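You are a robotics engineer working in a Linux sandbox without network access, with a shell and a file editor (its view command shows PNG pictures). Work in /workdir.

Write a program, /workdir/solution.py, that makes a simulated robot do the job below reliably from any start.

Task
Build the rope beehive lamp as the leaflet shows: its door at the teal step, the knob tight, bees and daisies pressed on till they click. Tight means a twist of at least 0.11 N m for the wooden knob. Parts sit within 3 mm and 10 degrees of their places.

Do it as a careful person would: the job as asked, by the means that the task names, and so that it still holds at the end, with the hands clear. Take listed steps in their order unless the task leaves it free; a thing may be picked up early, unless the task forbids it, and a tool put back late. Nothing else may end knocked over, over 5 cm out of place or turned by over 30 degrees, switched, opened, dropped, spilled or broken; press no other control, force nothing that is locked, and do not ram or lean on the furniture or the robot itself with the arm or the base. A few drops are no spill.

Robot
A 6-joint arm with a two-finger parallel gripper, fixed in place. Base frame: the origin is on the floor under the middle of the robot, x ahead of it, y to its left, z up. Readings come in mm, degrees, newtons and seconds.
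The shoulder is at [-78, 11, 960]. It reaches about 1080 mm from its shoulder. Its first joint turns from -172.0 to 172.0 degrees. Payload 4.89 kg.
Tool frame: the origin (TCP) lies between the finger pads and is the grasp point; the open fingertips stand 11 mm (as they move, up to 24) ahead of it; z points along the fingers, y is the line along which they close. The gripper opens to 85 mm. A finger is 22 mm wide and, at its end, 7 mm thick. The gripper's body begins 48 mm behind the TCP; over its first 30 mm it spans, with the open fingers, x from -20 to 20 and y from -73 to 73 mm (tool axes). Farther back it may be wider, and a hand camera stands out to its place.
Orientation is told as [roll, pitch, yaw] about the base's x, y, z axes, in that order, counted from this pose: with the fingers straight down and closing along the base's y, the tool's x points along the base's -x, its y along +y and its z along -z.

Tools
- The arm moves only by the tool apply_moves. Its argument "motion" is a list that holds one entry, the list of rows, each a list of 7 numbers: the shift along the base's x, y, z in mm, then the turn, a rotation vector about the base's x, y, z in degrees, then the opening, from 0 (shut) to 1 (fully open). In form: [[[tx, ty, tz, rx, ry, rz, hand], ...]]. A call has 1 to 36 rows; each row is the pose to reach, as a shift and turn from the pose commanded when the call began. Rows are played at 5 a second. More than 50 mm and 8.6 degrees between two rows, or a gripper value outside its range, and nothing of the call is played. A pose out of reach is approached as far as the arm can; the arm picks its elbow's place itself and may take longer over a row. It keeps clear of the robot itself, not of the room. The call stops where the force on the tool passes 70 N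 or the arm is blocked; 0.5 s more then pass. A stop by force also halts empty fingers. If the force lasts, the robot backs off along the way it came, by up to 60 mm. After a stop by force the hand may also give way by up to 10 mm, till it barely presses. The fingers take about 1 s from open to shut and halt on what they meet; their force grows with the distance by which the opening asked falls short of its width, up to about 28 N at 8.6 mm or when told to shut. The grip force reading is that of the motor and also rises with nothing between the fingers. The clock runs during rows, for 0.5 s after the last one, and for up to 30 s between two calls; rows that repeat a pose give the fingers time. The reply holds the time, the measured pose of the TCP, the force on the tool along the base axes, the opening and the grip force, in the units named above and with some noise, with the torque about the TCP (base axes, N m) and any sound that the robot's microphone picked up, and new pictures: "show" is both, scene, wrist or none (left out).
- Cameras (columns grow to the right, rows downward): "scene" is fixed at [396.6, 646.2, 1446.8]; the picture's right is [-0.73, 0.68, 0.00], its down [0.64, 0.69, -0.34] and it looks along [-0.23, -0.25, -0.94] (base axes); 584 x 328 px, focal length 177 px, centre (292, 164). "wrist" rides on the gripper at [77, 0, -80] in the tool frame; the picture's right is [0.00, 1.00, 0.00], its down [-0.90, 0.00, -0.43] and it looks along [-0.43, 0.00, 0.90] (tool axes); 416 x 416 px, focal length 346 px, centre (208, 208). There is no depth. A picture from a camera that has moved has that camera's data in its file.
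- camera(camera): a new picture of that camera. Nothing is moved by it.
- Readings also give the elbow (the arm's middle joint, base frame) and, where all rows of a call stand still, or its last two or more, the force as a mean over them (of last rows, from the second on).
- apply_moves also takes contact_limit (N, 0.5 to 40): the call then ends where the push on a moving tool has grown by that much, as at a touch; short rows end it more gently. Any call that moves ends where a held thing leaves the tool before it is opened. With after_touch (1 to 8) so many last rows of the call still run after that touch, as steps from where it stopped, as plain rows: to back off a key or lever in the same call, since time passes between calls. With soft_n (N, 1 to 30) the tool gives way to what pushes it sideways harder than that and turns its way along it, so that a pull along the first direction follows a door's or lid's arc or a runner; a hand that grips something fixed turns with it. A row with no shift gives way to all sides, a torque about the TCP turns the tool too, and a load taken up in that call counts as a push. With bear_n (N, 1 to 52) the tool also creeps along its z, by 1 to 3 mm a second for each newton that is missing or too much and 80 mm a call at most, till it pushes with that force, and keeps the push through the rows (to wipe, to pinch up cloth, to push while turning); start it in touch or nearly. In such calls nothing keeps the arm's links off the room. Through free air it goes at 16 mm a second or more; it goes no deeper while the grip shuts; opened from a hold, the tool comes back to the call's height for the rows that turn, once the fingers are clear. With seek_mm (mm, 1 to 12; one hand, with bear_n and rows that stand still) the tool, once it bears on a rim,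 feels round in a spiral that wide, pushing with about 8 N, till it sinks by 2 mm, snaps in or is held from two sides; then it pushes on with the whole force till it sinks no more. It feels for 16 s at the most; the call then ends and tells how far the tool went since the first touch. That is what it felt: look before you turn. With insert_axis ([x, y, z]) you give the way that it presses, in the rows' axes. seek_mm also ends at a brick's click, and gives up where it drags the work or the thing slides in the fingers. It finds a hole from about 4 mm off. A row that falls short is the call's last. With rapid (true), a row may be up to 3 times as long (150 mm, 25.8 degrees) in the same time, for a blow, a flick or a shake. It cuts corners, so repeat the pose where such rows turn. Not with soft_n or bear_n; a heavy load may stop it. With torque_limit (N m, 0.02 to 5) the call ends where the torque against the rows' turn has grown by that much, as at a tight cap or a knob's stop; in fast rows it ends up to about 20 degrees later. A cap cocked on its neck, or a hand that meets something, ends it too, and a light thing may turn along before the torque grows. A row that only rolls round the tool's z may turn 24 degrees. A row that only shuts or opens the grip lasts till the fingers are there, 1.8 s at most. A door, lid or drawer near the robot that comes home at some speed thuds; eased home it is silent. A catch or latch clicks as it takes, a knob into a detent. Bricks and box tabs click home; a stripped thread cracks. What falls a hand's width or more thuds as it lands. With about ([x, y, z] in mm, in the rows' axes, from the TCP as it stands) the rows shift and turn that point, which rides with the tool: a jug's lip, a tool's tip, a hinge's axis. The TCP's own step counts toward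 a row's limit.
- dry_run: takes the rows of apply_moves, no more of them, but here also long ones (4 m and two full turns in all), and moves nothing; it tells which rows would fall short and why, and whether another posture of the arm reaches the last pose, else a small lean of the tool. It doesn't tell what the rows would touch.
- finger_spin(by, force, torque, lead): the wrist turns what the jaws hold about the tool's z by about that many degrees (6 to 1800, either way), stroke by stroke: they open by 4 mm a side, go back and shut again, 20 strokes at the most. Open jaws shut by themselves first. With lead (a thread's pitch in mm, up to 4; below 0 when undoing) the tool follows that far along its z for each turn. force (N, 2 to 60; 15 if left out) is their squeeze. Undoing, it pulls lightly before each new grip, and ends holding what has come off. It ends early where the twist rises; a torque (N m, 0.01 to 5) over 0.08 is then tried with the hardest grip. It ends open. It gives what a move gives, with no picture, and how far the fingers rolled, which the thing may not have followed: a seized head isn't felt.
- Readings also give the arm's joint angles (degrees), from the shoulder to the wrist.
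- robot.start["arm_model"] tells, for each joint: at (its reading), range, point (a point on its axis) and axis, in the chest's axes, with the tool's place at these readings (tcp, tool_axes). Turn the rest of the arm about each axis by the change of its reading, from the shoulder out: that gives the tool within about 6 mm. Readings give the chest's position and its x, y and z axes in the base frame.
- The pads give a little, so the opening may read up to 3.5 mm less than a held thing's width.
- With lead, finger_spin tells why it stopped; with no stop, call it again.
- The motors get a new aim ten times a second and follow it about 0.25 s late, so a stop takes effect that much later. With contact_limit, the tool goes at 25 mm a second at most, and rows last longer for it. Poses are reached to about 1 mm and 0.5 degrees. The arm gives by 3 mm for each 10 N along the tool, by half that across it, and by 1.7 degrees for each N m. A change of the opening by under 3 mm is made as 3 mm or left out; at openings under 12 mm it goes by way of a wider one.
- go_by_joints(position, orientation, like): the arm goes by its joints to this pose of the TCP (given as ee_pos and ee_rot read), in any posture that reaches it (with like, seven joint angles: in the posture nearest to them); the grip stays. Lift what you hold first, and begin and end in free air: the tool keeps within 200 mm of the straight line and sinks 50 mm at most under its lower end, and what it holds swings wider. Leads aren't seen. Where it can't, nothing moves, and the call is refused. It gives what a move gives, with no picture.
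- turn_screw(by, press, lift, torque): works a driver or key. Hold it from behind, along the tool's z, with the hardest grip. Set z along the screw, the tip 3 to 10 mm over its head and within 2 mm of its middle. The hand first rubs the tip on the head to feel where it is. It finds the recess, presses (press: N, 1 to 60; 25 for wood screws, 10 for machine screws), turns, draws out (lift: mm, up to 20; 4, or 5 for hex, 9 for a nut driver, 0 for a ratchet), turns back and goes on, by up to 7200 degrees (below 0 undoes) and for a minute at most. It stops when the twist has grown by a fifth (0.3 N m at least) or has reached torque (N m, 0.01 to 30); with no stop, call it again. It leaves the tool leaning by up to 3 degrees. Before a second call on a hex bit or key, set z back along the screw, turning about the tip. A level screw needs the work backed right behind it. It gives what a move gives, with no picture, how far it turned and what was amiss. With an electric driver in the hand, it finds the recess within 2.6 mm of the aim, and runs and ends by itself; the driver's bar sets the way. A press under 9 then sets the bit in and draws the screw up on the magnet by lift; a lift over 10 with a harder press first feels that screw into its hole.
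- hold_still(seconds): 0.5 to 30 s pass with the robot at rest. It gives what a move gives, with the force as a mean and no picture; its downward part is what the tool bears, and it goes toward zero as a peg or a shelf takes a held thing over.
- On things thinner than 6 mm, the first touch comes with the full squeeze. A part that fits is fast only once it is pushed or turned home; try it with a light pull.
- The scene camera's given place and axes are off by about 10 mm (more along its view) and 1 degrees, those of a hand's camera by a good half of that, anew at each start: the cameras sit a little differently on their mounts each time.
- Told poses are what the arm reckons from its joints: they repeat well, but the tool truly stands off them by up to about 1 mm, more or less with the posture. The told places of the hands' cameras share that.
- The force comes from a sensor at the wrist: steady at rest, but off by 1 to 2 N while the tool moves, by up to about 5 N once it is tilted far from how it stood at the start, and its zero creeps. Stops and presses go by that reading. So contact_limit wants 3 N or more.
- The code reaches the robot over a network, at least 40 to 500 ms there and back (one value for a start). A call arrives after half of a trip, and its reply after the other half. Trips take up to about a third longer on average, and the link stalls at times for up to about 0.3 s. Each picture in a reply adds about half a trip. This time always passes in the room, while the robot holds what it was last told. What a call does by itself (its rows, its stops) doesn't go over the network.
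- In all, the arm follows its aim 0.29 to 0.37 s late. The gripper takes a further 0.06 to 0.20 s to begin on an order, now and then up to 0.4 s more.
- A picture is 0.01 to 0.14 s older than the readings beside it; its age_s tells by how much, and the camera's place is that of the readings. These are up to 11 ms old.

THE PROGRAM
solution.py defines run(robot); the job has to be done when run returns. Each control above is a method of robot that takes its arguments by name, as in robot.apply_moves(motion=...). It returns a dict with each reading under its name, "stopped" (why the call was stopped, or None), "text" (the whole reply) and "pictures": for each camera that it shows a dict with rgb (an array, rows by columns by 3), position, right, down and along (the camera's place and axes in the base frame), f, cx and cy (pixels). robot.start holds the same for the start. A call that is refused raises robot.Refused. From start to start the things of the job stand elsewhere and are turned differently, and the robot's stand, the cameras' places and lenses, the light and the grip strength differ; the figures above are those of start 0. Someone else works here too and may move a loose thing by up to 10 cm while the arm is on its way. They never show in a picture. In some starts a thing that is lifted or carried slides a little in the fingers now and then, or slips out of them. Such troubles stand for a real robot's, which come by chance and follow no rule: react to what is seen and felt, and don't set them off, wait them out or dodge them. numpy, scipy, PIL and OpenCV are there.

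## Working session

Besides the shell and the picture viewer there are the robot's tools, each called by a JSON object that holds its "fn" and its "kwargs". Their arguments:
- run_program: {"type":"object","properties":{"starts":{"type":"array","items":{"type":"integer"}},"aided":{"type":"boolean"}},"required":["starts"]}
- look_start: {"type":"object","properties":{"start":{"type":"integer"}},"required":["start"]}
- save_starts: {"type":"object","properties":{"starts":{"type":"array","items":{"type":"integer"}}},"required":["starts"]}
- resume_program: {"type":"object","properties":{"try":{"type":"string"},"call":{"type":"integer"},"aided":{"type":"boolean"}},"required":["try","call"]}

Start 0 reads:
t: 0.0
ee_pos: [-35.0, 501.0, 1036.2]
ee_rot: [0.0, 0.0, 0.0]
contact_force: [0.0, 0.0, 0.0]
wrist_torque: [0.0, 0.0, 0.0]
opening: 85.2
finger_force: 0.1
joint angles: [85.5, 2.0, 0.0, 103.8, 105.8, 90.0, 85.5]
elbow: [54.0, 15.9, 1385.0]
chest position: [-0.1, -0.1, 959.9]
chest axes: [[1.0, 0.0, 0.0], [0.0, 1.0, 0.0], [0.0, 0.0, 1.0]]
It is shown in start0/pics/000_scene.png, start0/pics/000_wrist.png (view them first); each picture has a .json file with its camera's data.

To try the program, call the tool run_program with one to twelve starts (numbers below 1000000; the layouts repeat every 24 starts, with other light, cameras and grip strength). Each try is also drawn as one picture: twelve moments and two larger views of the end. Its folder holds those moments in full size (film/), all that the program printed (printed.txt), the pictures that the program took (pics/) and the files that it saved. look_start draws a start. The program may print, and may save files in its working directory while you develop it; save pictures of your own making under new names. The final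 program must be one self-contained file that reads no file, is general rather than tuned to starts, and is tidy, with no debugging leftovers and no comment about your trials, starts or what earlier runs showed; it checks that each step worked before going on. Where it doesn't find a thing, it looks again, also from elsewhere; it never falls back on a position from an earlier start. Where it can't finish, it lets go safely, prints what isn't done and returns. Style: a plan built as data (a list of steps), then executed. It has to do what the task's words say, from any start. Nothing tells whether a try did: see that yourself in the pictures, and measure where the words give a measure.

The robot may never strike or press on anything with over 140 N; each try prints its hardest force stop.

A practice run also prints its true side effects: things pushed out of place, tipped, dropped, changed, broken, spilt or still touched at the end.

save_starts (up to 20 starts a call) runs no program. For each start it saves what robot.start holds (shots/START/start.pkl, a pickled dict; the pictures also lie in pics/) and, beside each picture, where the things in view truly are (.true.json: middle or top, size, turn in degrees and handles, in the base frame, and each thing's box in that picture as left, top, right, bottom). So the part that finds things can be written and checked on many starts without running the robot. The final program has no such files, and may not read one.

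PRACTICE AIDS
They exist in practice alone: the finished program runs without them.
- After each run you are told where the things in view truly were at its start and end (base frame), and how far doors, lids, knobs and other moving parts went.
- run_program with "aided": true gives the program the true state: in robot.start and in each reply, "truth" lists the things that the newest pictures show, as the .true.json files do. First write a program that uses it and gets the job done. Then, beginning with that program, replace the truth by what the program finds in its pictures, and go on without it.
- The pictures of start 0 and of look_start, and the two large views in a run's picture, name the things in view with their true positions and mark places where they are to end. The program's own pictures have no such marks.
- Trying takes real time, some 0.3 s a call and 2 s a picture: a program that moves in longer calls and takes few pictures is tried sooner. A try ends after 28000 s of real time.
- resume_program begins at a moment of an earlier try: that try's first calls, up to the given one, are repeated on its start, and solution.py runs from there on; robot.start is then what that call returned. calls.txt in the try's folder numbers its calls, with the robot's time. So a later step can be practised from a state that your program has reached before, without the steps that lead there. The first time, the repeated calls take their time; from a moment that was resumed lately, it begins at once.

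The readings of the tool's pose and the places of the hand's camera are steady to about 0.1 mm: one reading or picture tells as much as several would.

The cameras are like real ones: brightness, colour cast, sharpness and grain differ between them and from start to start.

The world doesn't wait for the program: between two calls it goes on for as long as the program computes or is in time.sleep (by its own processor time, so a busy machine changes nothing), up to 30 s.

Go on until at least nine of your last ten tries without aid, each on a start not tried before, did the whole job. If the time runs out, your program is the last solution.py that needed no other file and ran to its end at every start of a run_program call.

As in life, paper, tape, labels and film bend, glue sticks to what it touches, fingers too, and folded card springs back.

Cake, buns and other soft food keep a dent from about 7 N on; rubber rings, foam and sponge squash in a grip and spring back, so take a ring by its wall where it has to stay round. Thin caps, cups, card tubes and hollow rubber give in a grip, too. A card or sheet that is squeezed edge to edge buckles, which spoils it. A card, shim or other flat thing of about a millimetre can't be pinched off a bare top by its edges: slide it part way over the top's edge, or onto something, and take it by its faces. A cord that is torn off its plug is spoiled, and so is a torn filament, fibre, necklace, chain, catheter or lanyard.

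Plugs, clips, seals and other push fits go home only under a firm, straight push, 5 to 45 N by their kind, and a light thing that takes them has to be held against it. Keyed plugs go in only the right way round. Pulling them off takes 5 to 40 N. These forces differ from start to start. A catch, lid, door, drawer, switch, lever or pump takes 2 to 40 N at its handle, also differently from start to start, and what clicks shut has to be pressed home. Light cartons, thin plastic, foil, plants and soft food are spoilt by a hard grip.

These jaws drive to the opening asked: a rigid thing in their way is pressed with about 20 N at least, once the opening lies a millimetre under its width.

```bash
cd /workdir; ls -laR . | head -50; cat start0/pics/*.json; nproc; free -g; python3 -c "import cv2, scipy, numpy, sys; print(cv2.__version__, scipy.__version__, numpy.__version__, sys.version)"
```

```text
.:
total 16
drwxr-xr-x  4 agent agent 4096 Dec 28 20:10 .
drwxr-xr-x 22 root  root  4096 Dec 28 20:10 ..
drwxr-xr-x  2 agent agent 4096 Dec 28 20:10 pics
drwxr-xr-x  3 agent agent 4096 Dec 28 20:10 start0

./pics:
total 8
drwxr-xr-x 2 agent agent 4096 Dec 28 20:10 .
drwxr-xr-x 4 agent agent 4096 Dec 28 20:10 ..

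./start0:
total 12
drwxr-xr-x 3 agent agent 4096 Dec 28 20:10 .
drwxr-xr-x 4 agent agent 4096 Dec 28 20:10 ..
drwxr-xr-x 2 agent agent 4096 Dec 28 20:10 pics

./start0/pics:
total 584
drwxr-xr-x 2 agent agent   4096 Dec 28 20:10 .
drwxr-xr-x 3 agent agent   4096 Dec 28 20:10 ..
-rw-r--r-- 1 agent agent    193 Jan  1  1970 000_scene.json
-rw-r--r-- 1 agent agent 316314 Jan  1  1970 000_scene.png
-rw-r--r-- 1 agent agent    195 Jan  1  1970 000_wrist.json
-rw-r--r-- 1 agent agent 259600 Jan  1  1970 000_wrist.png
{"position": [396.6, 646.2, 1446.8], "right": [-0.7332, 0.68, 0.0], "down": [0.6398, 0.6898, -0.3387], "along": [-0.2303, -0.2484, -0.9409], "f": 177.3, "cx": 292.0, "cy": 164.0, "age_s": 0.06}{"position": [-111.5, 501.3, 1116.5], "right": [-0.0002, 1.0, 0.0009], "down": [0.9019, -0.0002, 0.4318], "along": [0.4318, 0.0009, -0.9019], "f": 346.2, "cx": 208.0, "cy": 208.0, "age_s": 0.029}2
               total        used        free      shared  buff/cache   available
Mem:               3           0           3           0           0           3
Swap:              0           0           0
4.12.0 1.16.1 2.3.5 3.13.15 (main, Aug  5 2026, 12:25:43) [GCC 15.3.0]
```

View /workdir/start0/pics/000_scene.png

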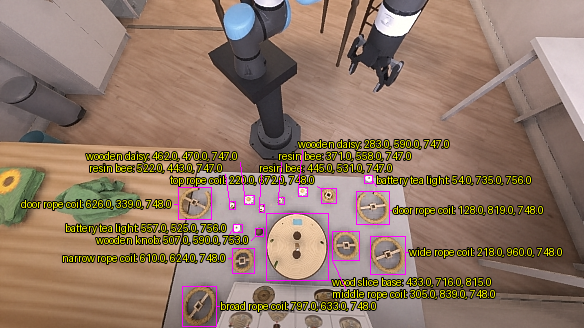

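View /workdir/start0/pics/000_wrist.png

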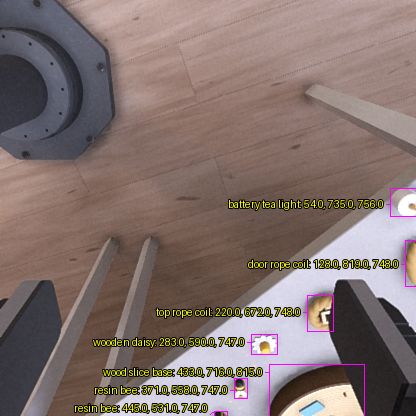

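{"fn": "save_starts", "kwargs": {"starts": [0,1,2,3,4,5,6,7,8,9,10,11]}}

```text
shots/0: start.pkl, pics/000_scene.true.json, pics/000_wrist.true.json
shots/1: start.pkl, pics/000_scene.true.json, pics/000_wrist.true.json
shots/2: start.pkl, pics/000_scene.true.json, pics/000_wrist.true.json
shots/3: start.pkl, pics/000_scene.true.json, pics/000_wrist.true.json
shots/4: start.pkl, pics/000_scene.true.json, pics/000_wrist.true.json
shots/5: start.pkl, pics/000_scene.true.json, pics/000_wrist.true.json
shots/6: start.pkl, pics/000_scene.true.json, pics/000_wrist.true.json
shots/7: start.pkl, pics/000_scene.true.json, pics/000_wrist.true.json
shots/8: start.pkl, pics/000_scene.true.json, pics/000_wrist.true.json
shots/9: start.pkl, pics/000_scene.true.json, pics/000_wrist.true.json
shots/10: start.pkl, pics/000_scene.true.json, pics/000_wrist.true.json
shots/11: start.pkl, pics/000_scene.true.json, pics/000_wrist.true.json
```

{"fn": "look_start", "kwargs": {"start": 1}}

```text
t: 0.0
ee_pos: [330.4, 468.2, 1004.0]
ee_rot: [0.0, 0.0, 0.1]
contact_force: [0.0, 0.0, 0.0]
wrist_torque: [0.0, 0.0, 0.0]
opening: 85.1
finger_force: 0.0
joint angles: [45.6, 7.5, 0.0, 102.6, 110.2, 90.0, 45.6]
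elbow: [94.1, 44.8, 1380.8]
chest position: [0.1, -0.2, 959.9]
chest axes: [[1.0, 0.0, 0.0], [0.0, 1.0, 0.0], [0.0, 0.0, 1.0]]
pictures: runs/002_start1/pics/000_scene.png, runs/002_start1/pics/000_wrist.png
```

```bash
cd /workdir; cat shots/0/pics/000_scene.true.json; echo; python3 -c "
import pickle
d=pickle.load(open('shots/0/start.pkl','rb'))
for k,v in d.items():
    if k=='pictures':
        for c,p in v.items(): print(c,{a:(b.shape if a=='rgb' else b) for a,b in p.items()})
    else: print(k,':',v)
"; ls -R shots/0 runs
```

```text
{"time_s": 0.0, "things": [{"name": "wood slice base", "centre": [433.0, 716.0, 815.0], "size": [216.0, 216.0, 149.0], "yaw": -45.0, "tilt": 0, "foot_top_z": [740.0, 889.0], "box": [266, 213, 328, 280]}, {"name": "battery tea light", "centre": [557.0, 525.0, 756.0], "size": [28.0, 28.0, 32.0], "yaw": 34.0, "tilt": 0, "foot_top_z": [740.0, 772.0], "box": [233, 224, 242, 232]}, {"name": "battery tea light", "centre": [54.0, 735.0, 756.0], "size": [28.0, 28.0, 32.0], "yaw": 13.0, "tilt": 0, "foot_top_z": [740.0, 772.0], "box": [364, 175, 372, 183]}, {"name": "door rope coil", "centre": [128.0, 819.0, 748.0], "size": [124.0, 123.0, 16.0], "yaw": -36.0, "tilt": 0, "foot_top_z": [740.0, 755.0], "box": [356, 191, 389, 224]}, {"name": "door rope coil", "centre": [626.0, 339.0, 748.0], "size": [124.0, 123.0, 16.0], "yaw": -67.0, "tilt": 0, "foot_top_z": [740.0, 755.0], "box": [178, 187, 211, 219]}, {"name": "wide rope coil", "centre": [218.0, 960.0, 748.0], "size": [120.0, 120.0, 16.0], "yaw": -25.0, "tilt": 0, "foot_top_z": [740.0, 755.0], "box": [370, 236, 405, 274]}, {"name": "broad rope coil", "centre": [797.0, 633.0, 748.0], "size": [110.0, 110.0, 16.0], "yaw": 10.0, "tilt": 0, "foot_top_z": [740.0, 755.0], "box": [182, 286, 216, 326]},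 {"name": "middle rope coil", "centre": [305.0, 839.0, 748.0], "size": [96.0, 96.0, 16.0], "yaw": -41.0, "tilt": 0, "foot_top_z": [740.0, 755.0], "box": [332, 231, 359, 260]}, {"name": "narrow rope coil", "centre": [610.0, 624.0, 748.0], "size": [78.0, 78.0, 16.0], "yaw": -35.0, "tilt": 0, "foot_top_z": [740.0, 755.0], "box": [232, 248, 254, 273]}, {"name": "top rope coil", "centre": [220.0, 672.0, 748.0], "size": [58.0, 58.0, 16.0], "yaw": 16.0, "tilt": 0, "foot_top_z": [740.0, 755.0], "box": [321, 188, 336, 203]}, {"name": "wooden knob", "centre": [507.0, 590.0, 753.0], "size": [28.0, 28.0, 27.0], "yaw": -125.0, "tilt": 0, "foot_top_z": [740.0, 767.0], "box": [255, 228, 263, 236]}, {"name": "resin bee", "centre": [445.0, 531.0, 747.0], "size": [32.0, 19.0, 15.0], "yaw": -146.0, "tilt": 0, "foot_top_z": [740.0, 755.0], "box": [259, 204, 264, 212]}, {"name": "resin bee", "centre": [371.0, 558.0, 747.0], "size": [32.0, 19.0, 15.0], "yaw": -173.0, "tilt": 0, "foot_top_z": [740.0, 755.0], "box": [278, 197, 284, 204]}, {"name": "resin bee", "centre": [522.0, 443.0, 747.0], "size": [32.0, 19.0, 15.0], "yaw": -111.0, "tilt": 0, "foot_top_z": [740.0, 755.0], "box": [229, 201, 235, 209]}, {"name": "wooden daisy", "centre": [283.0, 590.0, 747.0], "size": [38.0, 36.0, 15.0], "yaw": 12.0, "tilt": 0, "foot_top_z": [740.0, 755.0], "box": [298, 187, 307, 196]}, {"name": "wooden daisy", "centre": [462.0, 470.0, 747.0], "size": [38.0, 36.0, 15.0], "yaw": -179.0, "tilt": 0, "foot_top_z": [740.0, 755.0], "box": [244, 195, 254, 204]}]}
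stopped : None
text : t: 0.0
ee_pos: [-35.0, 501.0, 1036.2]
ee_rot: [0.0, 0.0, 0.0]
contact_force: [0.0, 0.0, 0.0]
wrist_torque: [0.0, 0.0, 0.0]
opening: 85.2
finger_force: 0.1
joint angles: [85.5, 2.0, 0.0, 103.8, 105.8, 90.0, 85.5]
elbow: [54.0, 15.9, 1385.0]
chest position: [-0.1, -0.1, 959.9]
chest axes: [[1.0, 0.0, 0.0], [0.0, 1.0, 0.0], [0.0, 0.0, 1.0]]
t : 0.0
ee_pos : [-35.0, 501.0, 1036.2]
ee_rot : [0.0, 0.0, 0.0]
contact_force : [0.0, 0.0, 0.0]
wrist_torque : [0.0, 0.0, 0.0]
opening : 85.2
finger_force : 0.1
joint angles : [85.5, 2.0, 0.0, 103.8, 105.8, 90.0, 85.5]
elbow : [54.0, 15.9, 1385.0]
chest position : [-0.1, -0.1, 959.9]
chest axes : [[1.0, 0.0, 0.0], [0.0, 1.0, 0.0], [0.0, 0.0, 1.0]]
scene {'position': array([ 396.6,  646.2, 1446.8]), 'right': array([-0.7332,  0.68  ,  0.    ]), 'down': array([ 0.6398,  0.6898, -0.3387]), 'along': array([-0.2303, -0.2484, -0.9409]), 'f': 177.3, 'cx': 292.0, 'cy': 164.0, 'age_s': 0.06, 'rgb': (328, 584, 3)}
wrist {'position': array([-111.5,  501.3, 1116.5]), 'right': array([-2.e-04,  1.e+00,  9.e-04]), 'down': array([ 9.019e-01, -2.000e-04,  4.318e-01]), 'along': array([ 4.318e-01,  9.000e-04, -9.019e-01]), 'f': 346.2, 'cx': 208.0, 'cy': 208.0, 'age_s': 0.029, 'rgb': (416, 416, 3)}
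arm_model : {'at': [85.52, 2.03, 0.0, 103.75, 105.81, 90.02, 85.53], 'range': [[-170.0, 170.0], [-95.0, 112.0], [0.0, 0.0], [2.0, 164.0], [-66.0, 273.0], [-170.0, 170.0], [-175.0, 175.0]], 'point': [[60.0, 0.0, 0.0], [-77.6, 10.8, 0.0], [-77.6, 10.8, 0.0], [54.2, 15.5, 424.7], [83.7, 391.6, 318.1], [-42.9, 401.5, 318.1], [-35.1, 501.3, 218.2]], 'axis': [[0.0, 0.0, 1.0], [-0.9969, 0.0782, 0.0], [0.0, 0.0, 0.0], [-0.9969, 0.0782, 0.0], [0.9969, -0.0782, 0.0], [-0.0782, -0.9969, -0.0004], [0.0004, 0.0004, -1.0]], 'slides': [False, False, False, False, False, False, False], 'tcp': [-35.0, 501.3, 76.1], 'tool_axes': [[-1.0, 0.0002, -0.0004], [0.0002, 1.0, 0.0004], [0.0004, 0.0004, -1.0]]}
runs:
002_start1

runs/002_start1:
pics

runs/002_start1/pics:
000_scene.json
000_scene.png
000_wrist.json
000_wrist.png

shots/0:
pics
start.pkl

shots/0/pics:
000_scene.json
000_scene.png
000_scene.true.json
000_wrist.json
000_wrist.png
000_wrist.true.json
```

```bash
cd /workdir; python3 -c "
import cv2,numpy as np
ims=[cv2.imread(f'shots/{i}/pics/000_scene.png') for i in range(12)]
print([i.shape for i in ims])
H=max(i.shape[0] for i in ims);W=max(i.shape[1] for i in ims)
ims=[cv2.copyMakeBorder(i,0,H-i.shape[0],0,W-i.shape[1],0) for i in ims]
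cv2.imwrite('m.png',np.vstack([np.hstack(ims[r*3:r*3+3]) for r in range(4)]))
cv2.imwrite('m0.png',cv2.resize(ims[0][150:,150:450],None,fx=5,fy=5,interpolation=cv2.INTER_CUBIC))
"
```

```text
[(328, 584, 3), (328, 584, 3), (328, 584, 3), (328, 584, 3), (328, 584, 3), (328, 584, 3), (328, 584, 3), (328, 584, 3), (328, 584, 3), (328, 584, 3), (328, 584, 3), (328, 584, 3)]
```

View /workdir/m.png

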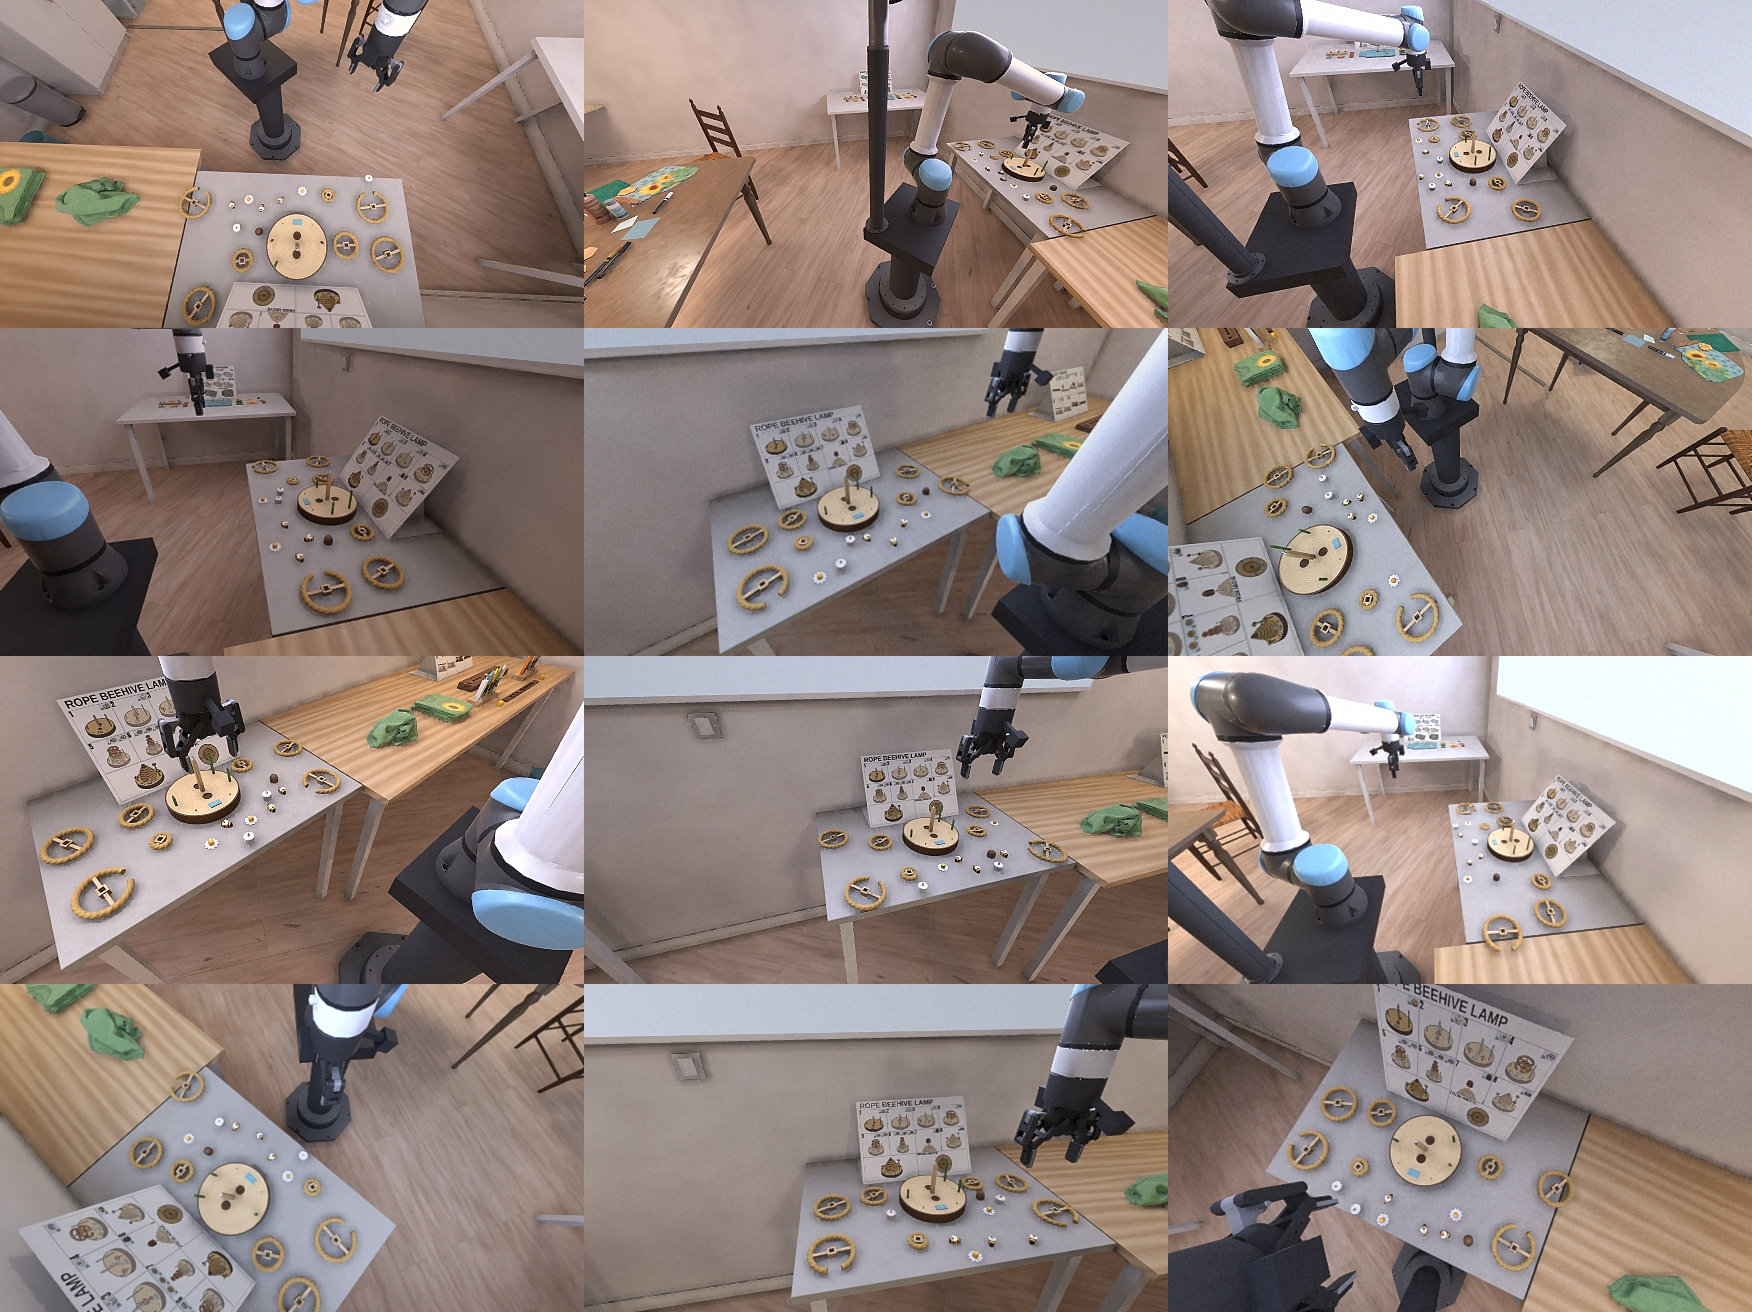

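View /workdir/m0.png

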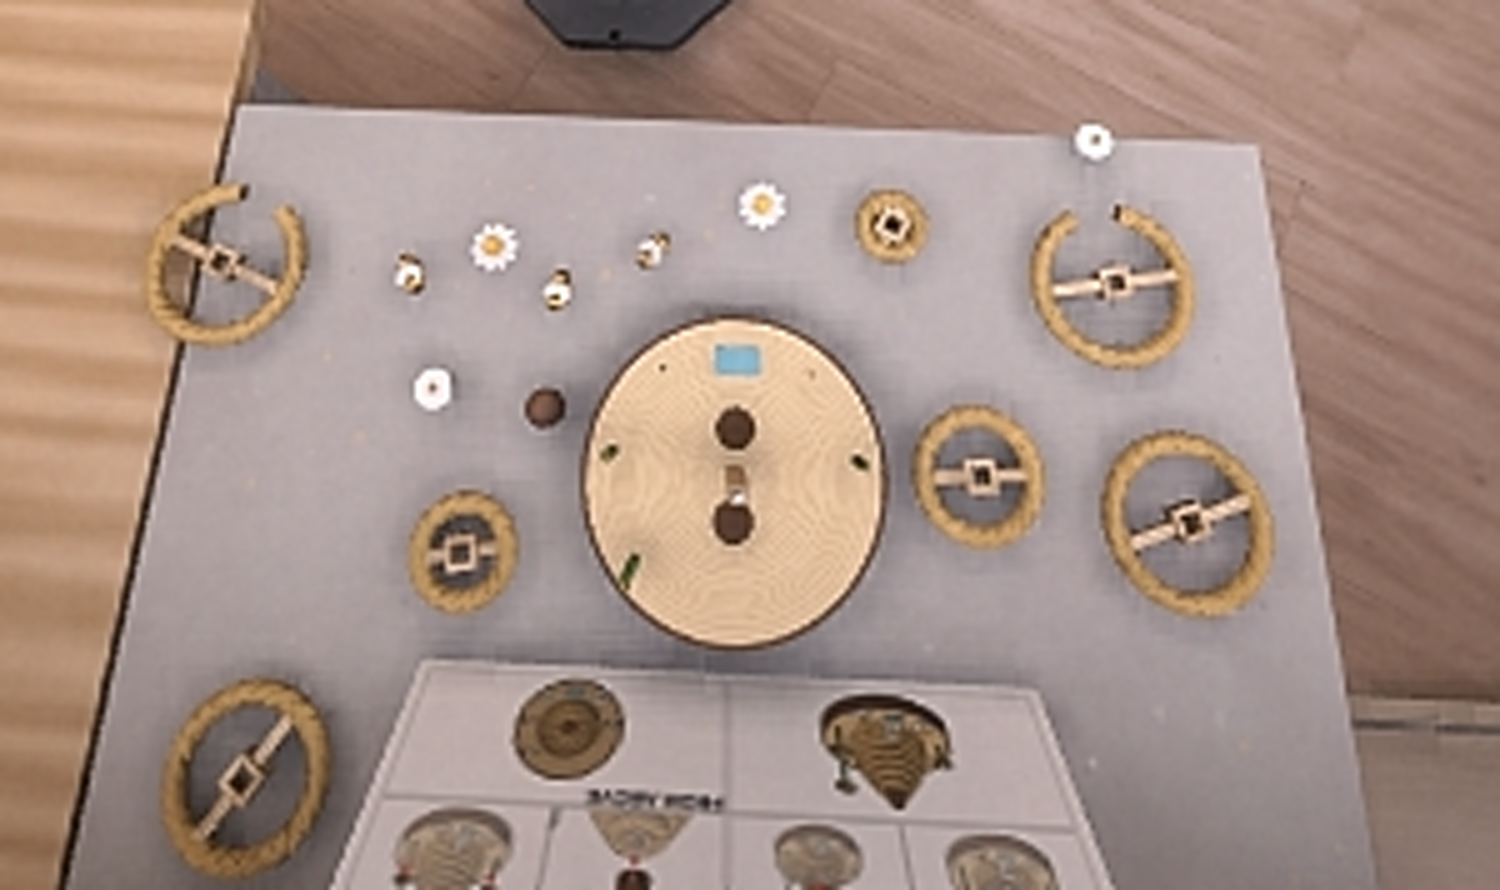

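{"fn": "save_starts", "kwargs": {"starts": [12,13,14,15,16,17,18,19,20,21,22,23]}}

```text
shots/12: start.pkl, pics/000_scene.true.json, pics/000_wrist.true.json
shots/13: start.pkl, pics/000_scene.true.json, pics/000_wrist.true.json
shots/14: start.pkl, pics/000_scene.true.json, pics/000_wrist.true.json
shots/15: start.pkl, pics/000_scene.true.json, pics/000_wrist.true.json
shots/16: start.pkl, pics/000_scene.true.json, pics/000_wrist.true.json
shots/17: start.pkl, pics/000_scene.true.json, pics/000_wrist.true.json
shots/18: start.pkl, pics/000_scene.true.json, pics/000_wrist.true.json
shots/19: start.pkl, pics/000_scene.true.json, pics/000_wrist.true.json
shots/20: start.pkl, pics/000_scene.true.json, pics/000_wrist.true.json
shots/21: start.pkl, pics/000_scene.true.json, pics/000_wrist.true.json
shots/22: start.pkl, pics/000_scene.true.json, pics/000_wrist.true.json
shots/23: start.pkl, pics/000_scene.true.json, pics/000_wrist.true.json
```

```bash
cd /workdir; python3 -c "
import json,pickle,numpy as np
for i in range(24):
    d=pickle.load(open(f'shots/{i}/start.pkl','rb'))
    t=json.load(open(f'shots/{i}/pics/000_scene.true.json'))['things']
    b=[x for x in t if 'base' in x['name']]
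    p=d['pictures']
    print(i,d['ee_pos'],d['ee_rot'],d['chest position'],len(t),b[0]['centre'] if b else None,b[0]['yaw'] if b else None,b[0]['size'] if b else None,b[0]['foot_top_z'] if b else None,p['scene']['position'],p['scene']['f'],p['wrist']['f'],p['wrist']['rgb'].shape)
"
```

```text
0 [-35.0, 501.0, 1036.2] [0.0, 0.0, 0.0] [-0.1, -0.1, 959.9] 16 [433.0, 716.0, 815.0] -45.0 [216.0, 216.0, 149.0] [740.0, 889.0] [ 396.6  646.2 1446.8] 177.3 346.2 (416, 416, 3)
1 [330.4, 468.2, 1004.0] [0.0, 0.0, 0.1] [0.1, -0.2, 959.9] 14 [398.0, 681.0, 815.0] -45.0 [216.0, 216.0, 149.0] [740.0, 889.0] [ 213.2 -639.5 1453.1] 204.4 346.2 (416, 416, 3)
2 [456.6, 394.6, 1027.5] [0.0, 0.0, 0.0] [-0.1, 0.1, 960.0] 15 [663.0, 250.0, 815.0] -90.0 [216.0, 216.0, 149.0] [740.0, 889.0] [ 402.5 -638.5 1451.5] 256.5 346.2 (416, 416, 3)
3 [319.8, 374.2, 1082.5] [0.0, 0.0, 0.0] [-0.0, -0.1, 960.0] 16 [713.0, 250.0, 815.0] -90.0 [216.0, 216.0, 149.0] [740.0, 889.0] [ 402.7 -487.5 1293.6] 259.2 346.2 (416, 416, 3)
4 [463.2, -162.8, 1073.6] [0.0, 0.0, 0.1] [0.1, -0.1, 960.1] 16 [663.0, 250.0, 815.0] -90.0 [216.0, 216.0, 149.0] [740.0, 889.0] [  60.3  493.6 1291.8] 238.8 346.2 (416, 416, 3)
5 [315.9, 302.2, 1002.7] [0.0, 0.0, 0.1] [0.0, -0.1, 959.9] 16 [708.0, 284.0, 815.0] -94.0 [216.0, 216.0, 149.0] [740.0, 889.0] [ 396.   644.9 1447.4] 195.9 346.2 (416, 416, 3)
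6 [503.7, 328.2, 998.0] [0.0, 0.2, 0.1] [-0.0, 0.0, 960.0] 16 [713.0, 300.0, 815.0] -90.0 [216.0, 216.0, 149.0] [740.0, 889.0] [  58.1  493.3 1290.7] 268.7 346.2 (416, 416, 3)
7 [524.7, 240.7, 1079.3] [0.0, 0.0, 0.0] [-0.0, 0.2, 960.0] 16 [713.0, 250.0, 815.0] -90.0 [216.0, 216.0, 149.0] [740.0, 889.0] [  62.5  646.7 1293.8] 233.9 346.2 (416, 416, 3)
8 [197.7, 545.1, 1037.4] [0.0, 0.0, 0.0] [0.1, 0.0, 960.1] 14 [713.0, 300.0, 815.0] -90.0 [216.0, 216.0, 149.0] [740.0, 889.0] [ 401.3 -487.6 1452.9] 222.9 346.2 (416, 416, 3)
9 [144.2, 413.2, 1061.8] [0.0, 0.0, 0.0] [-0.1, 0.1, 959.9] 16 [398.0, 610.0, 815.0] -45.0 [216.0, 216.0, 149.0] [740.0, 889.0] [ 219.8  646.  1447. ] 219.1 346.2 (416, 416, 3)
10 [408.4, 268.3, 1060.0] [0.0, 0.0, 0.0] [-0.0, -0.1, 960.0] 16 [713.0, 350.0, 815.0] -90.0 [216.0, 216.0, 149.0] [740.0, 889.0] [  63.1  647.6 1293.9] 265.5 346.2 (416, 416, 3)
11 [222.7, 481.2, 1054.9] [0.0, 0.0, 0.0] [-0.0, -0.3, 960.1] 16 [327.0, 610.0, 815.0] -45.0 [216.0, 216.0, 149.0] [740.0, 889.0] [ 400.9  502.3 1286.1] 175.9 346.2 (416, 416, 3)
12 [488.5, 332.2, 1057.3] [0.0, 0.1, -0.1] [0.1, 0.0, 960.1] 13 [398.0, 610.0, 815.0] -45.0 [216.0, 216.0, 149.0] [740.0, 889.0] [ 213.4 -491.4 1451. ] 186.7 346.2 (416, 416, 3)
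13 [134.7, 434.9, 1079.9] [0.0, 0.0, 0.0] [-0.1, -0.1, 960.2] 16 [396.0, 672.0, 815.0] -45.0 [216.0, 216.0, 149.0] [740.0, 889.0] [ 227.6 -637.8 1296. ] 244.1 346.2 (416, 416, 3)
14 [158.1, 407.6, 1041.5] [0.0, 0.0, 0.0] [0.0, -0.1, 960.0] 16 [363.0, 646.0, 815.0] -45.0 [216.0, 216.0, 149.0] [740.0, 889.0] [ 396.1  502.7 1446.7] 175.9 346.2 (416, 416, 3)
15 [583.1, -85.7, 1005.5] [0.0, -0.1, 0.0] [-0.1, 0.1, 959.9] 16 [713.0, 300.0, 815.0] -90.0 [216.0, 216.0, 149.0] [740.0, 889.0] [ 230.   496.4 1290.8] 228.1 346.2 (416, 416, 3)
16 [494.8, -92.3, 1054.6] [0.0, 0.1, 0.0] [-0.1, -0.1, 960.1] 16 [631.0, 231.0, 815.0] 86.0 [216.0, 216.0, 149.0] [740.0, 889.0] [ 231.   648.4 1451.4] 175.9 346.2 (416, 416, 3)
17 [381.6, 328.9, 1038.1] [0.0, 0.0, 0.0] [0.1, 0.1, 960.0] 16 [327.0, 681.0, 815.0] -45.0 [216.0, 216.0, 149.0] [740.0, 889.0] [  55.9  656.1 1288.6] 175.9 346.2 (416, 416, 3)
18 [526.3, 322.0, 1048.8] [0.0, 0.0, 0.0] [-0.1, 0.1, 960.0] 16 [715.0, 232.0, 815.0] -89.0 [216.0, 216.0, 149.0] [740.0, 889.0] [ 228.8 -494.4 1450.6] 229.8 346.2 (416, 416, 3)
19 [252.4, 366.0, 1019.2] [0.0, 0.0, 0.0] [0.0, -0.1, 960.0] 15 [713.0, 250.0, 815.0] -90.0 [216.0, 216.0, 149.0] [740.0, 889.0] [ 397.  -640.8 1450. ] 206.7 346.2 (416, 416, 3)
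20 [338.9, 269.8, 1020.4] [0.0, 0.0, 0.0] [0.1, -0.1, 960.0] 16 [327.0, 681.0, 815.0] -45.0 [216.0, 216.0, 149.0] [740.0, 889.0] [  55.6  647.9 1447.6] 209.4 346.2 (416, 416, 3)
21 [560.0, 16.9, 1057.5] [0.0, 0.0, 0.0] [-0.0, 0.1, 960.1] 16 [663.0, 250.0, 815.0] -90.0 [216.0, 216.0, 149.0] [740.0, 889.0] [ 231.2  502.  1291. ] 175.9 346.2 (416, 416, 3)
22 [562.9, 221.7, 1022.5] [0.0, 0.0, 0.0] [-0.2, -0.0, 960.2] 16 [327.0, 681.0, 815.0] -45.0 [216.0, 216.0, 149.0] [740.0, 889.0] [  55.9  499.1 1447.1] 198.5 346.2 (416, 416, 3)
23 [390.1, 296.6, 1068.6] [0.0, 0.1, 0.1] [0.0, 0.1, 960.1] 16 [663.0, 350.0, 815.0] -90.0 [216.0, 216.0, 149.0] [740.0, 889.0] [ 410.2 -641.9 1453.9] 210.3 346.2 (416, 416, 3)
```

```bash
cd /workdir; python3 -c "
import cv2,numpy as np
ims=[cv2.imread(f'shots/{i}/pics/000_scene.png') for i in range(12,24)]
cv2.imwrite('m.png',np.vstack([np.hstack(ims[r*3:r*3+3]) for r in range(4)]))
"
cat > solution.py <<'EOF'
import numpy as np
from scipy.spatial.transform import Rotation as Rot
R0=np.diag([-1.,1.,-1.])
class A:
    def __init__(s,robot):
        s.r=robot; s.last=robot.start
        s.p=np.array(robot.start['ee_pos'],float)
        s.R=Rot.from_euler('xyz',robot.start['ee_rot'],degrees=True).as_matrix()@R0
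    def go(s,p,R,g=1.0,show='wrist'):
        p=np.array(p,float)
        d=p-s.p; rv=Rot.from_matrix(R@s.R.T).as_rotvec(degrees=True)
        n=int(max(1,np.ceil(np.linalg.norm(d)/40),np.ceil(np.linalg.norm(rv)/8)))
        rows=[[*(d*k/n),*(rv*k/n),g] for k in range(1,n+1)]
        rows+= [rows[-1]]*2
        r=s.r.apply_moves(motion=[[[float(x) for x in w] for w in rows]],show=show)
        print(r['text'])
        s.p=p;s.R=R;s.last=r
        return r
def tool(az,tilt):
    # camera side towards the robot; az is the heading the camera looks in; tilt lifts the fingers forward
    return Rot.from_euler('z',az,degrees=True).as_matrix()@Rot.from_euler('y',-tilt,degrees=True).as_matrix()@R0
def cam_to_tcp(c,R): return np.array(c)-R@np.array([77,0,-80.])
def run(robot):
    a=A(robot)
    b=np.array([433,716,0.]); f=np.array([.7071,.7071,0]); l=np.array([-.7071,.7071,0]); z=np.array([0,0,1.])
    R=tool(45,0)
    a.go(b-f*200+z*1100,R)
    R=tool(45,30)
    a.go(cam_to_tcp(b-f*150+z*1180,R),R)
    for h,ff in((1130,30),(1040,-20)):
        for ll in (130,0,-130):
            a.go(cam_to_tcp(b+f*ff+l*ll+z*h,R),R)
EOF
```

```text
(no output)
```

View /workdir/m.png

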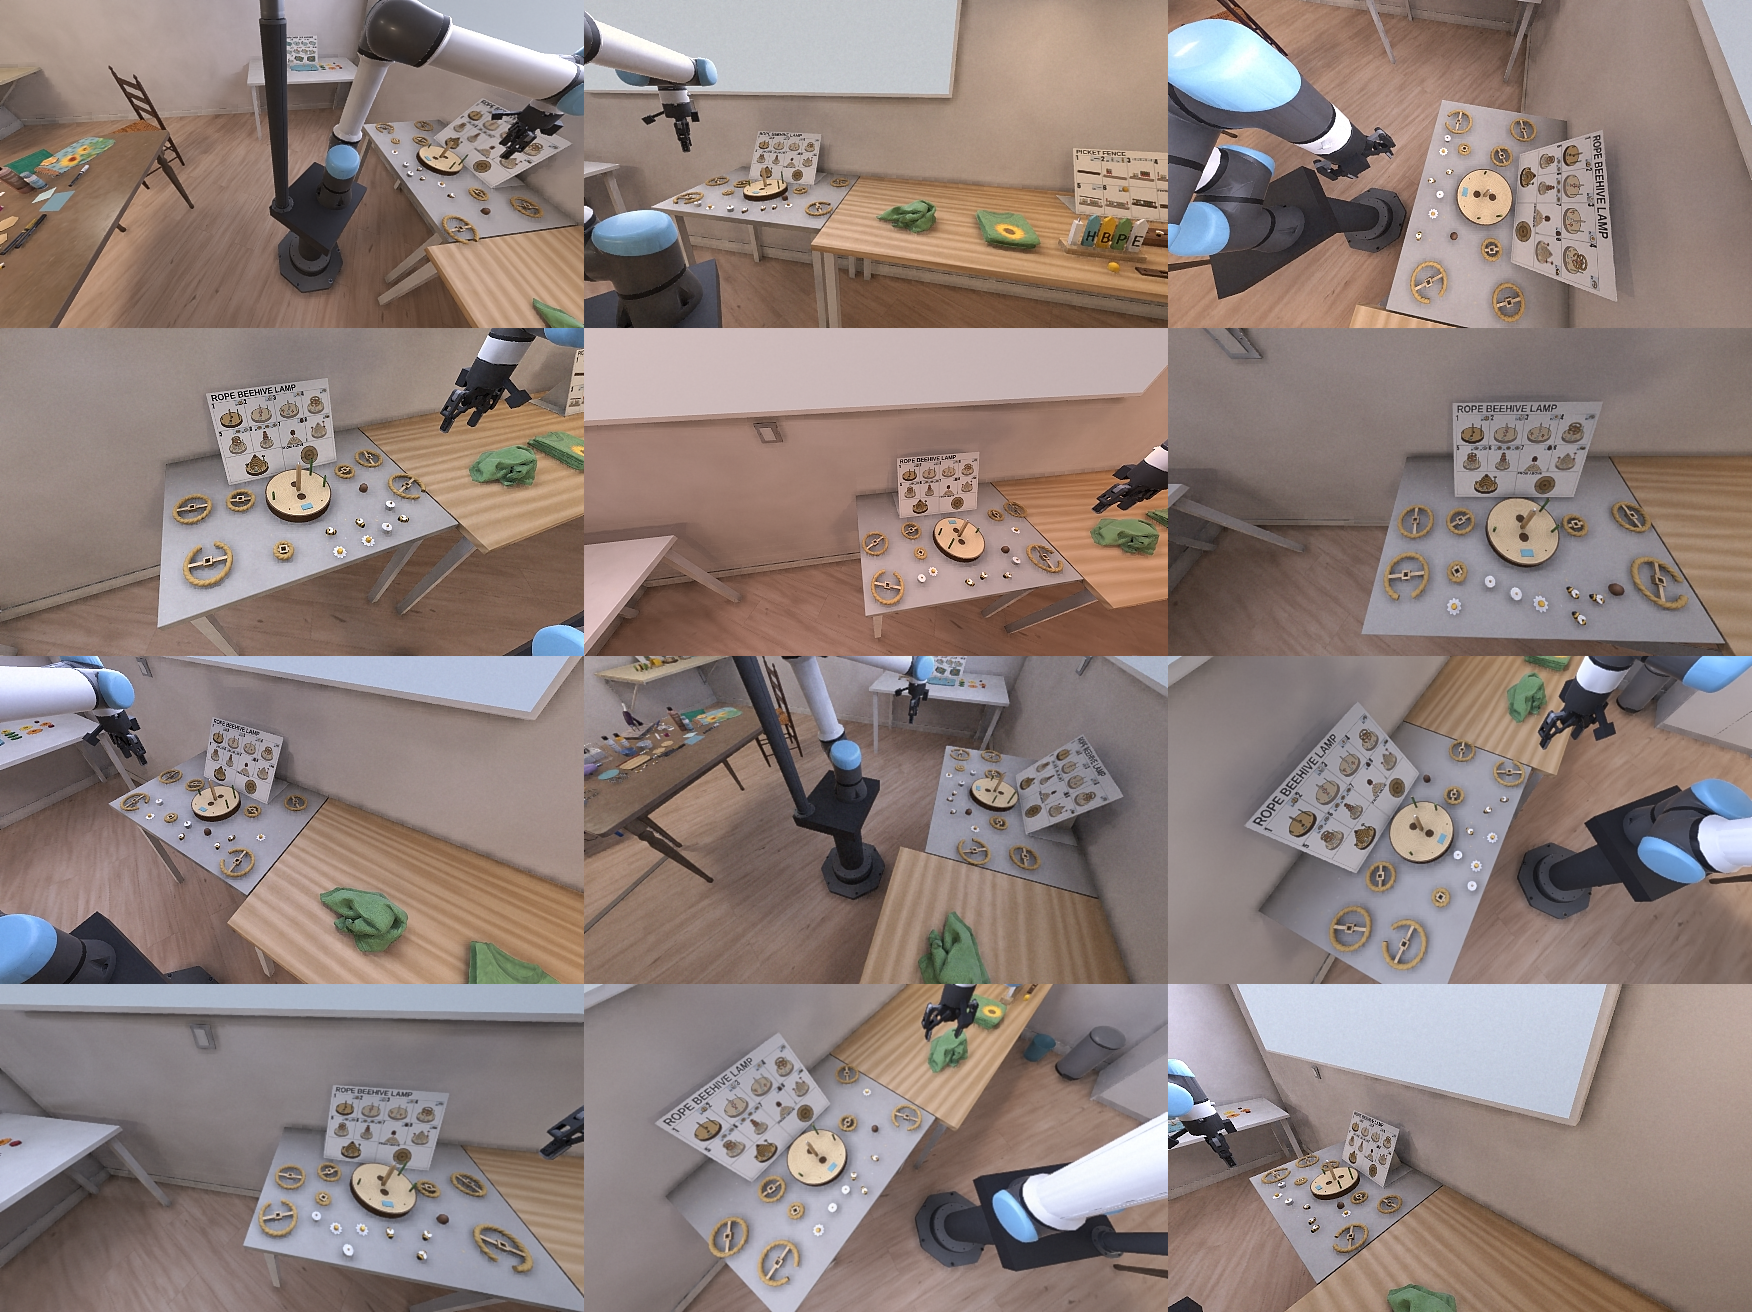

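```bash
cd /workdir; cat > tl.py <<'EOF'
import pickle,json,numpy as np,cv2
def start(i): return pickle.load(open(f'/workdir/shots/{i}/start.pkl','rb'))
def truth(i): return json.load(open(f'/workdir/shots/{i}/pics/000_scene.true.json'))['things']
def ray(p,u,v): return np.array(p['along'])+np.array(p['right'])*(u-p['cx'])/p['f']+np.array(p['down'])*(v-p['cy'])/p['f']
def onz(p,u,v,z):
    d=ray(p,u,v); o=np.array(p['position']); return o+d*(z-o[2])/d[2]
def proj(p,X):
    d=np.asarray(X,float)-np.array(p['position']); w=d@np.array(p['along'])
    return np.stack([p['cx']+p['f']*(d@np.array(p['right']))/w,p['cy']+p['f']*(d@np.array(p['down']))/w],-1)
def load(path):
    p=json.load(open(path.replace('.png','.json'))); p={k:(np.array(v) if isinstance(v,list) else v) for k,v in p.items()}
    p['rgb']=cv2.imread(path)[:,:,::-1].copy(); return p
EOF
python3 -c "
from tl import *
p=start(17)['pictures']['scene']; b=np.array([327,681,0]); f=np.array([.7071,.7071,0]); l=np.array([-.7071,.7071,0])
for uv in [(1455-1168,496-328),(1573-1168,496-328)]:
    X=onz(p,*uv,740)-b; print(X@f,X@l)
for z in (950,1000,1020,1050):
  for uv in [(1452-1168,402-328),(1602-1168,402-328)]:
    X=onz(p,*uv,z)-b; print(z,X@f,X@l)
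for i in range(24):
    t=truth(i); B=[x for x in t if 'base' in x['name']][0]; a=np.radians(45 if abs(B['yaw']+45)<10 else 0); f=np.array([np.cos(a),np.sin(a),0]); l=np.array([-np.sin(a),np.cos(a),0])
    print(i,' '.join('%s(%d,%d,%d)'%(x['name'].split()[0 if 'coil' in x['name'] else -1][:4],(np.array(x['centre'])-B['centre'])@f,(np.array(x['centre'])-B['centre'])@l,(x['yaw']-np.degrees(a)+180)%360-180) for x in t[1:]))
"
```

```text
146.1249782512212 198.92158909234055
153.84616561507084 -239.51161627902246
950 410.260153023008 213.58240651297226
950 419.7046387470042 -322.705078031531
1000 318.77141217495586 207.75039432854032
1000 326.821260314192 -249.34519940903667
1020 282.17591583573517 205.41758945476766
1020 289.6679089410671 -220.001247960039
1050 227.28267132690388 201.9183821441086
1050 233.93788188137972 -175.98532078654245
0 ligh(-47,-222,-11) ligh(-254,281,-32) door(-142,288,-81) door(-130,-403,-112) wide(20,324,-70) broa(198,-316,-35) midd(-3,177,-86) narr(60,-190,-80) top(-181,119,-29) knob(-36,-141,-170) bee(-122,-139,169) bee(-155,-67,142) bee(-130,-255,-156) dais(-195,16,-33) dais(-153,-194,136)
1 ligh(-179,-212,-170) door(-185,337,3) door(-144,-391,27) wide(2,327,-70) broa(42,-277,-180) midd(50,184,-60) narr(-88,-229,89) top(-60,163,94) knob(23,-180,32) bee(-194,51,101) bee(-174,-55,148) bee(-142,0,149) dais(-158,-113,-33)
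2 ligh(-152,2,-9) ligh(-209,-161,155) door(-163,323,-91) door(-146,-290,-140) wide(20,325,-70) broa(113,-345,-32) midd(24,185,-65) narr(55,-190,-74) top(-153,178,178) knob(-43,-168,-75) bee(-206,81,0) bee(-142,-152,-32) dais(-229,190,-49) dais(-171,-89,-122)
3 ligh(-166,65,-95) ligh(-149,123,68) door(-177,356,-81) door(-120,-349,-176) wide(80,365,62) broa(45,-324,-158) midd(47,187,-51) narr(61,-165,-87) top(-81,201,-33) knob(-57,-182,68) bee(-171,-77,119) bee(-111,-158,-175) bee(-158,-228,119) dais(-223,84,150) dais(-217,-169,155)
4 ligh(-140,63,81) ligh(-204,123,82) door(-154,317,-76) door(-89,-420,-52) wide(35,325,-75) broa(92,-329,76) midd(50,185,-60) narr(-59,-207,-52) top(-70,185,-115) knob(-67,-296,-107) bee(-150,14,23) bee(-208,-48,176) bee(-159,-123,126) dais(-206,185,-78) dais(-163,-213,64)
5 ligh(-120,-188,-147) ligh(-130,-273,34) door(-167,343,6) door(-161,-389,-8) wide(38,345,-72) broa(8,-399,-175) midd(55,201,-60) narr(56,-272,-156) top(-74,211,-132) knob(-32,-188,60) bee(-148,-65,115) bee(-208,-114,65) bee(-157,-127,-10) dais(-160,213,103) dais(-205,-15,7)
6 ligh(-227,-12,-13) ligh(-120,-147,-100) door(-150,322,9) door(-168,-332,-170) wide(53,356,-150) broa(58,-372,-73) midd(50,185,-60) narr(71,-177,-178) top(-87,168,-53) knob(-65,-215,161) bee(-143,6,-132) bee(-168,-127,7) bee(-125,-201,3) dais(-175,70,166) dais(-169,-56,-7)
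7 ligh(-234,139,-9) ligh(-218,-139,-127) door(-203,309,46) door(-195,-371,133) wide(92,369,-70) broa(121,-306,96) midd(19,199,-66) narr(-15,-203,84) top(-167,156,-97) knob(-159,-159,-137) bee(-147,-38,-79) bee(-206,-68,0) bee(-166,-209,-180) dais(-166,33,-64) dais(20,-317,-160)
8 ligh(-242,173,-14) ligh(-162,35,-98) door(-164,352,41) door(-146,-407,-3) wide(5,345,-6) broa(36,-358,82) midd(32,195,-69) narr(60,-224,-79) top(-88,163,-72) knob(-111,-188,-5) bee(-227,102,129) dais(-172,205,78) dais(-226,-179,-134)
9 ligh(-142,-214,165) ligh(-239,72,30) door(-108,307,-96) door(-161,-405,24) wide(79,330,177) broa(89,-323,-174) midd(50,184,-60) narr(53,-187,-172) top(-183,159,-26) knob(-48,-171,41) bee(-168,-2,-24) bee(-166,-166,0) bee(-197,-84,-93) dais(-158,77,-12) dais(-33,-255,50)
10 ligh(-55,150,-6) ligh(-51,-216,-55) door(-162,331,-85) door(-129,-348,-83) wide(20,325,-70) broa(36,-315,171) midd(50,185,-60) narr(57,-174,-84) top(-166,101,74) knob(-19,-163,-104) bee(-182,2,-97) bee(-203,-94,150) bee(-218,-206,134) dais(-238,-28,-83) dais(-86,-156,-88)
11 ligh(-237,108,-163) ligh(-203,190,163) door(-149,332,168) door(-146,-345,86) wide(20,324,-70) broa(57,-400,153) midd(50,184,-60) narr(35,-196,173) top(-130,164,-107) knob(-183,-221,-16) bee(-176,41,168) bee(-196,-154,-86) bee(-210,-96,-150) dais(-236,27,-132) dais(-135,-161,106)
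12 ligh(-202,-11,43) ligh(-220,-79,-62) door(-134,353,-19) door(-190,-381,4) wide(149,344,77) broa(185,-325,160) midd(23,188,-55) narr(32,-234,-71) top(-140,202,51) knob(-19,-325,-169) bee(-103,-229,162) dais(-96,-156,-43)
13 ligh(-202,219,86) ligh(-210,34,170) door(-152,325,-79) door(-117,-349,35) wide(58,359,53) broa(188,-341,44) midd(57,189,-60) narr(43,-172,-102) top(-58,183,-102) knob(-59,-145,-163) bee(-203,-33,169) bee(-146,-144,1) bee(-169,-101,-177) dais(-207,147,-134) dais(-113,-195,-89)
14 ligh(-193,218,102) ligh(-170,-24,-112) door(-159,315,-92) door(-144,-319,36) wide(131,332,-71) broa(130,-327,24) midd(49,185,-60) narr(54,-181,-165) top(-112,185,-10) knob(-86,-163,-77) bee(-153,74,34) bee(-217,23,8) bee(-214,-187,-87) dais(-199,159,49) dais(-181,-100,-51)
15 ligh(-142,-259,-179) ligh(-213,-196,8) door(-150,304,86) door(-80,-373,-67) wide(57,335,85) broa(99,-336,-8) midd(42,185,80) narr(59,-207,-74) top(-179,109,78) knob(-45,-223,95) bee(-167,-40,-114) bee(-168,-136,-160) bee(-199,-270,-120) dais(-233,-34,30) dais(-228,-127,115)
16 ligh(-147,220,-162) ligh(-134,-186,84) door(-153,354,71) door(-135,-316,-7) wide(34,374,-58) broa(128,-392,3) midd(75,195,-71) narr(106,-264,-180) top(-43,188,-41) knob(-81,-179,-10) bee(-185,42,-129) bee(-169,-23,124) bee(-181,-116,94) dais(-123,163,85) dais(7,-302,109)
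17 ligh(-147,106,-64) ligh(-173,41,155) door(-130,334,-83) door(-136,-340,-21) wide(31,335,4) broa(53,-366,12) midd(32,188,-59) narr(21,-176,-78) top(-120,194,31) knob(-159,-220,-19) bee(-222,-105,38) bee(-180,-164,62) bee(-168,-108,33) dais(-204,200,-174) dais(-194,-20,26)
18 ligh(-136,231,-155) ligh(-162,3,49) door(-192,341,4) door(-187,-297,-174) wide(29,373,8) broa(203,-301,52) midd(46,203,-61) narr(52,-168,-93) top(-172,104,164) knob(-146,-96,34) bee(-216,-24,28) bee(-173,-179,35) bee(-115,-199,-12) dais(-214,193,-141) dais(-48,-293,-4)
19 ligh(-153,40,136) ligh(-97,154,102) door(-174,329,-94) door(-80,-367,-154) wide(6,366,-126) broa(106,-335,-93) midd(13,178,-84) narr(20,-182,-100) top(-167,186,-74) knob(-109,-158,-92) bee(-180,-43,-127) bee(-175,-174,39) dais(-220,103,123) dais(-77,-245,-83)
20 ligh(-144,24,43) ligh(-224,92,36) door(-113,315,90) door(-189,-356,23) wide(50,345,-160) broa(21,-378,105) midd(50,184,-60) narr(-36,-176,-76) top(-149,162,-8) knob(87,-197,-102) bee(-145,-70,-20) bee(-173,-170,45) bee(-213,-237,-156) dais(-212,28,-105) dais(-224,-83,8)
21 ligh(-231,130,-164) ligh(-148,223,-26) door(-166,343,111) door(-140,-301,-111) wide(2,334,-92) broa(81,-328,34) midd(50,185,-60) narr(32,-172,-99) top(-74,203,-118) knob(-86,-170,4) bee(-158,2,-175) bee(-205,-71,-48) bee(-148,-103,148) dais(-170,160,102) dais(-160,82,-27)
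22 ligh(-161,31,-89) ligh(-164,103,-128) door(-135,324,-84) door(-167,-348,-164) wide(45,368,137) broa(173,-375,133) midd(50,182,-101) narr(7,-181,-78) top(-70,184,-115) knob(-96,-225,-4) bee(-212,-5,-23) bee(-150,-24,123) bee(-170,-125,11) dais(-171,184,-19) dais(41,-352,153)
23 ligh(-194,38,-35) ligh(-176,199,-85) door(-169,324,92) door(-112,-355,-123) wide(-11,338,-103) broa(81,-329,-84) midd(50,185,-60) narr(18,-183,-86) top(-105,164,94) knob(-60,-167,-21) bee(-157,-53,123) bee(-181,-205,-167) bee(-172,-153,25) dais(-214,140,-14) dais(-66,-225,-106)
```

```bash
cd /workdir; python3 - <<'EOF'
s=open('solution.py').read()
s=s[:s.index('def run')]+'''def run(robot):
    a=A(robot)
    b=np.array([433,716,0.]); f=np.array([.7071,.7071,0]); l=np.array([-.7071,.7071,0]); z=np.array([0,0,1.])
    R=tool(45,0)
    a.go(b-f*200+z*1100,R)
    R=tool(45,35)
    a.go(cam_to_tcp(b-f*150+z*1100,R),R)
    for h,ff in((1075,100),(1000,60)):
        for ll in (165,55,-55,-165):
            a.go(cam_to_tcp(b+f*ff+l*ll+z*h,R),R)
    R=tool(45,15)
    for ll in (110,-110):
        a.go(cam_to_tcp(b+f*50+l*ll+z*975,R),R)
'''
open('solution.py','w').write(s)
EOF
```

```text
(no output)
```

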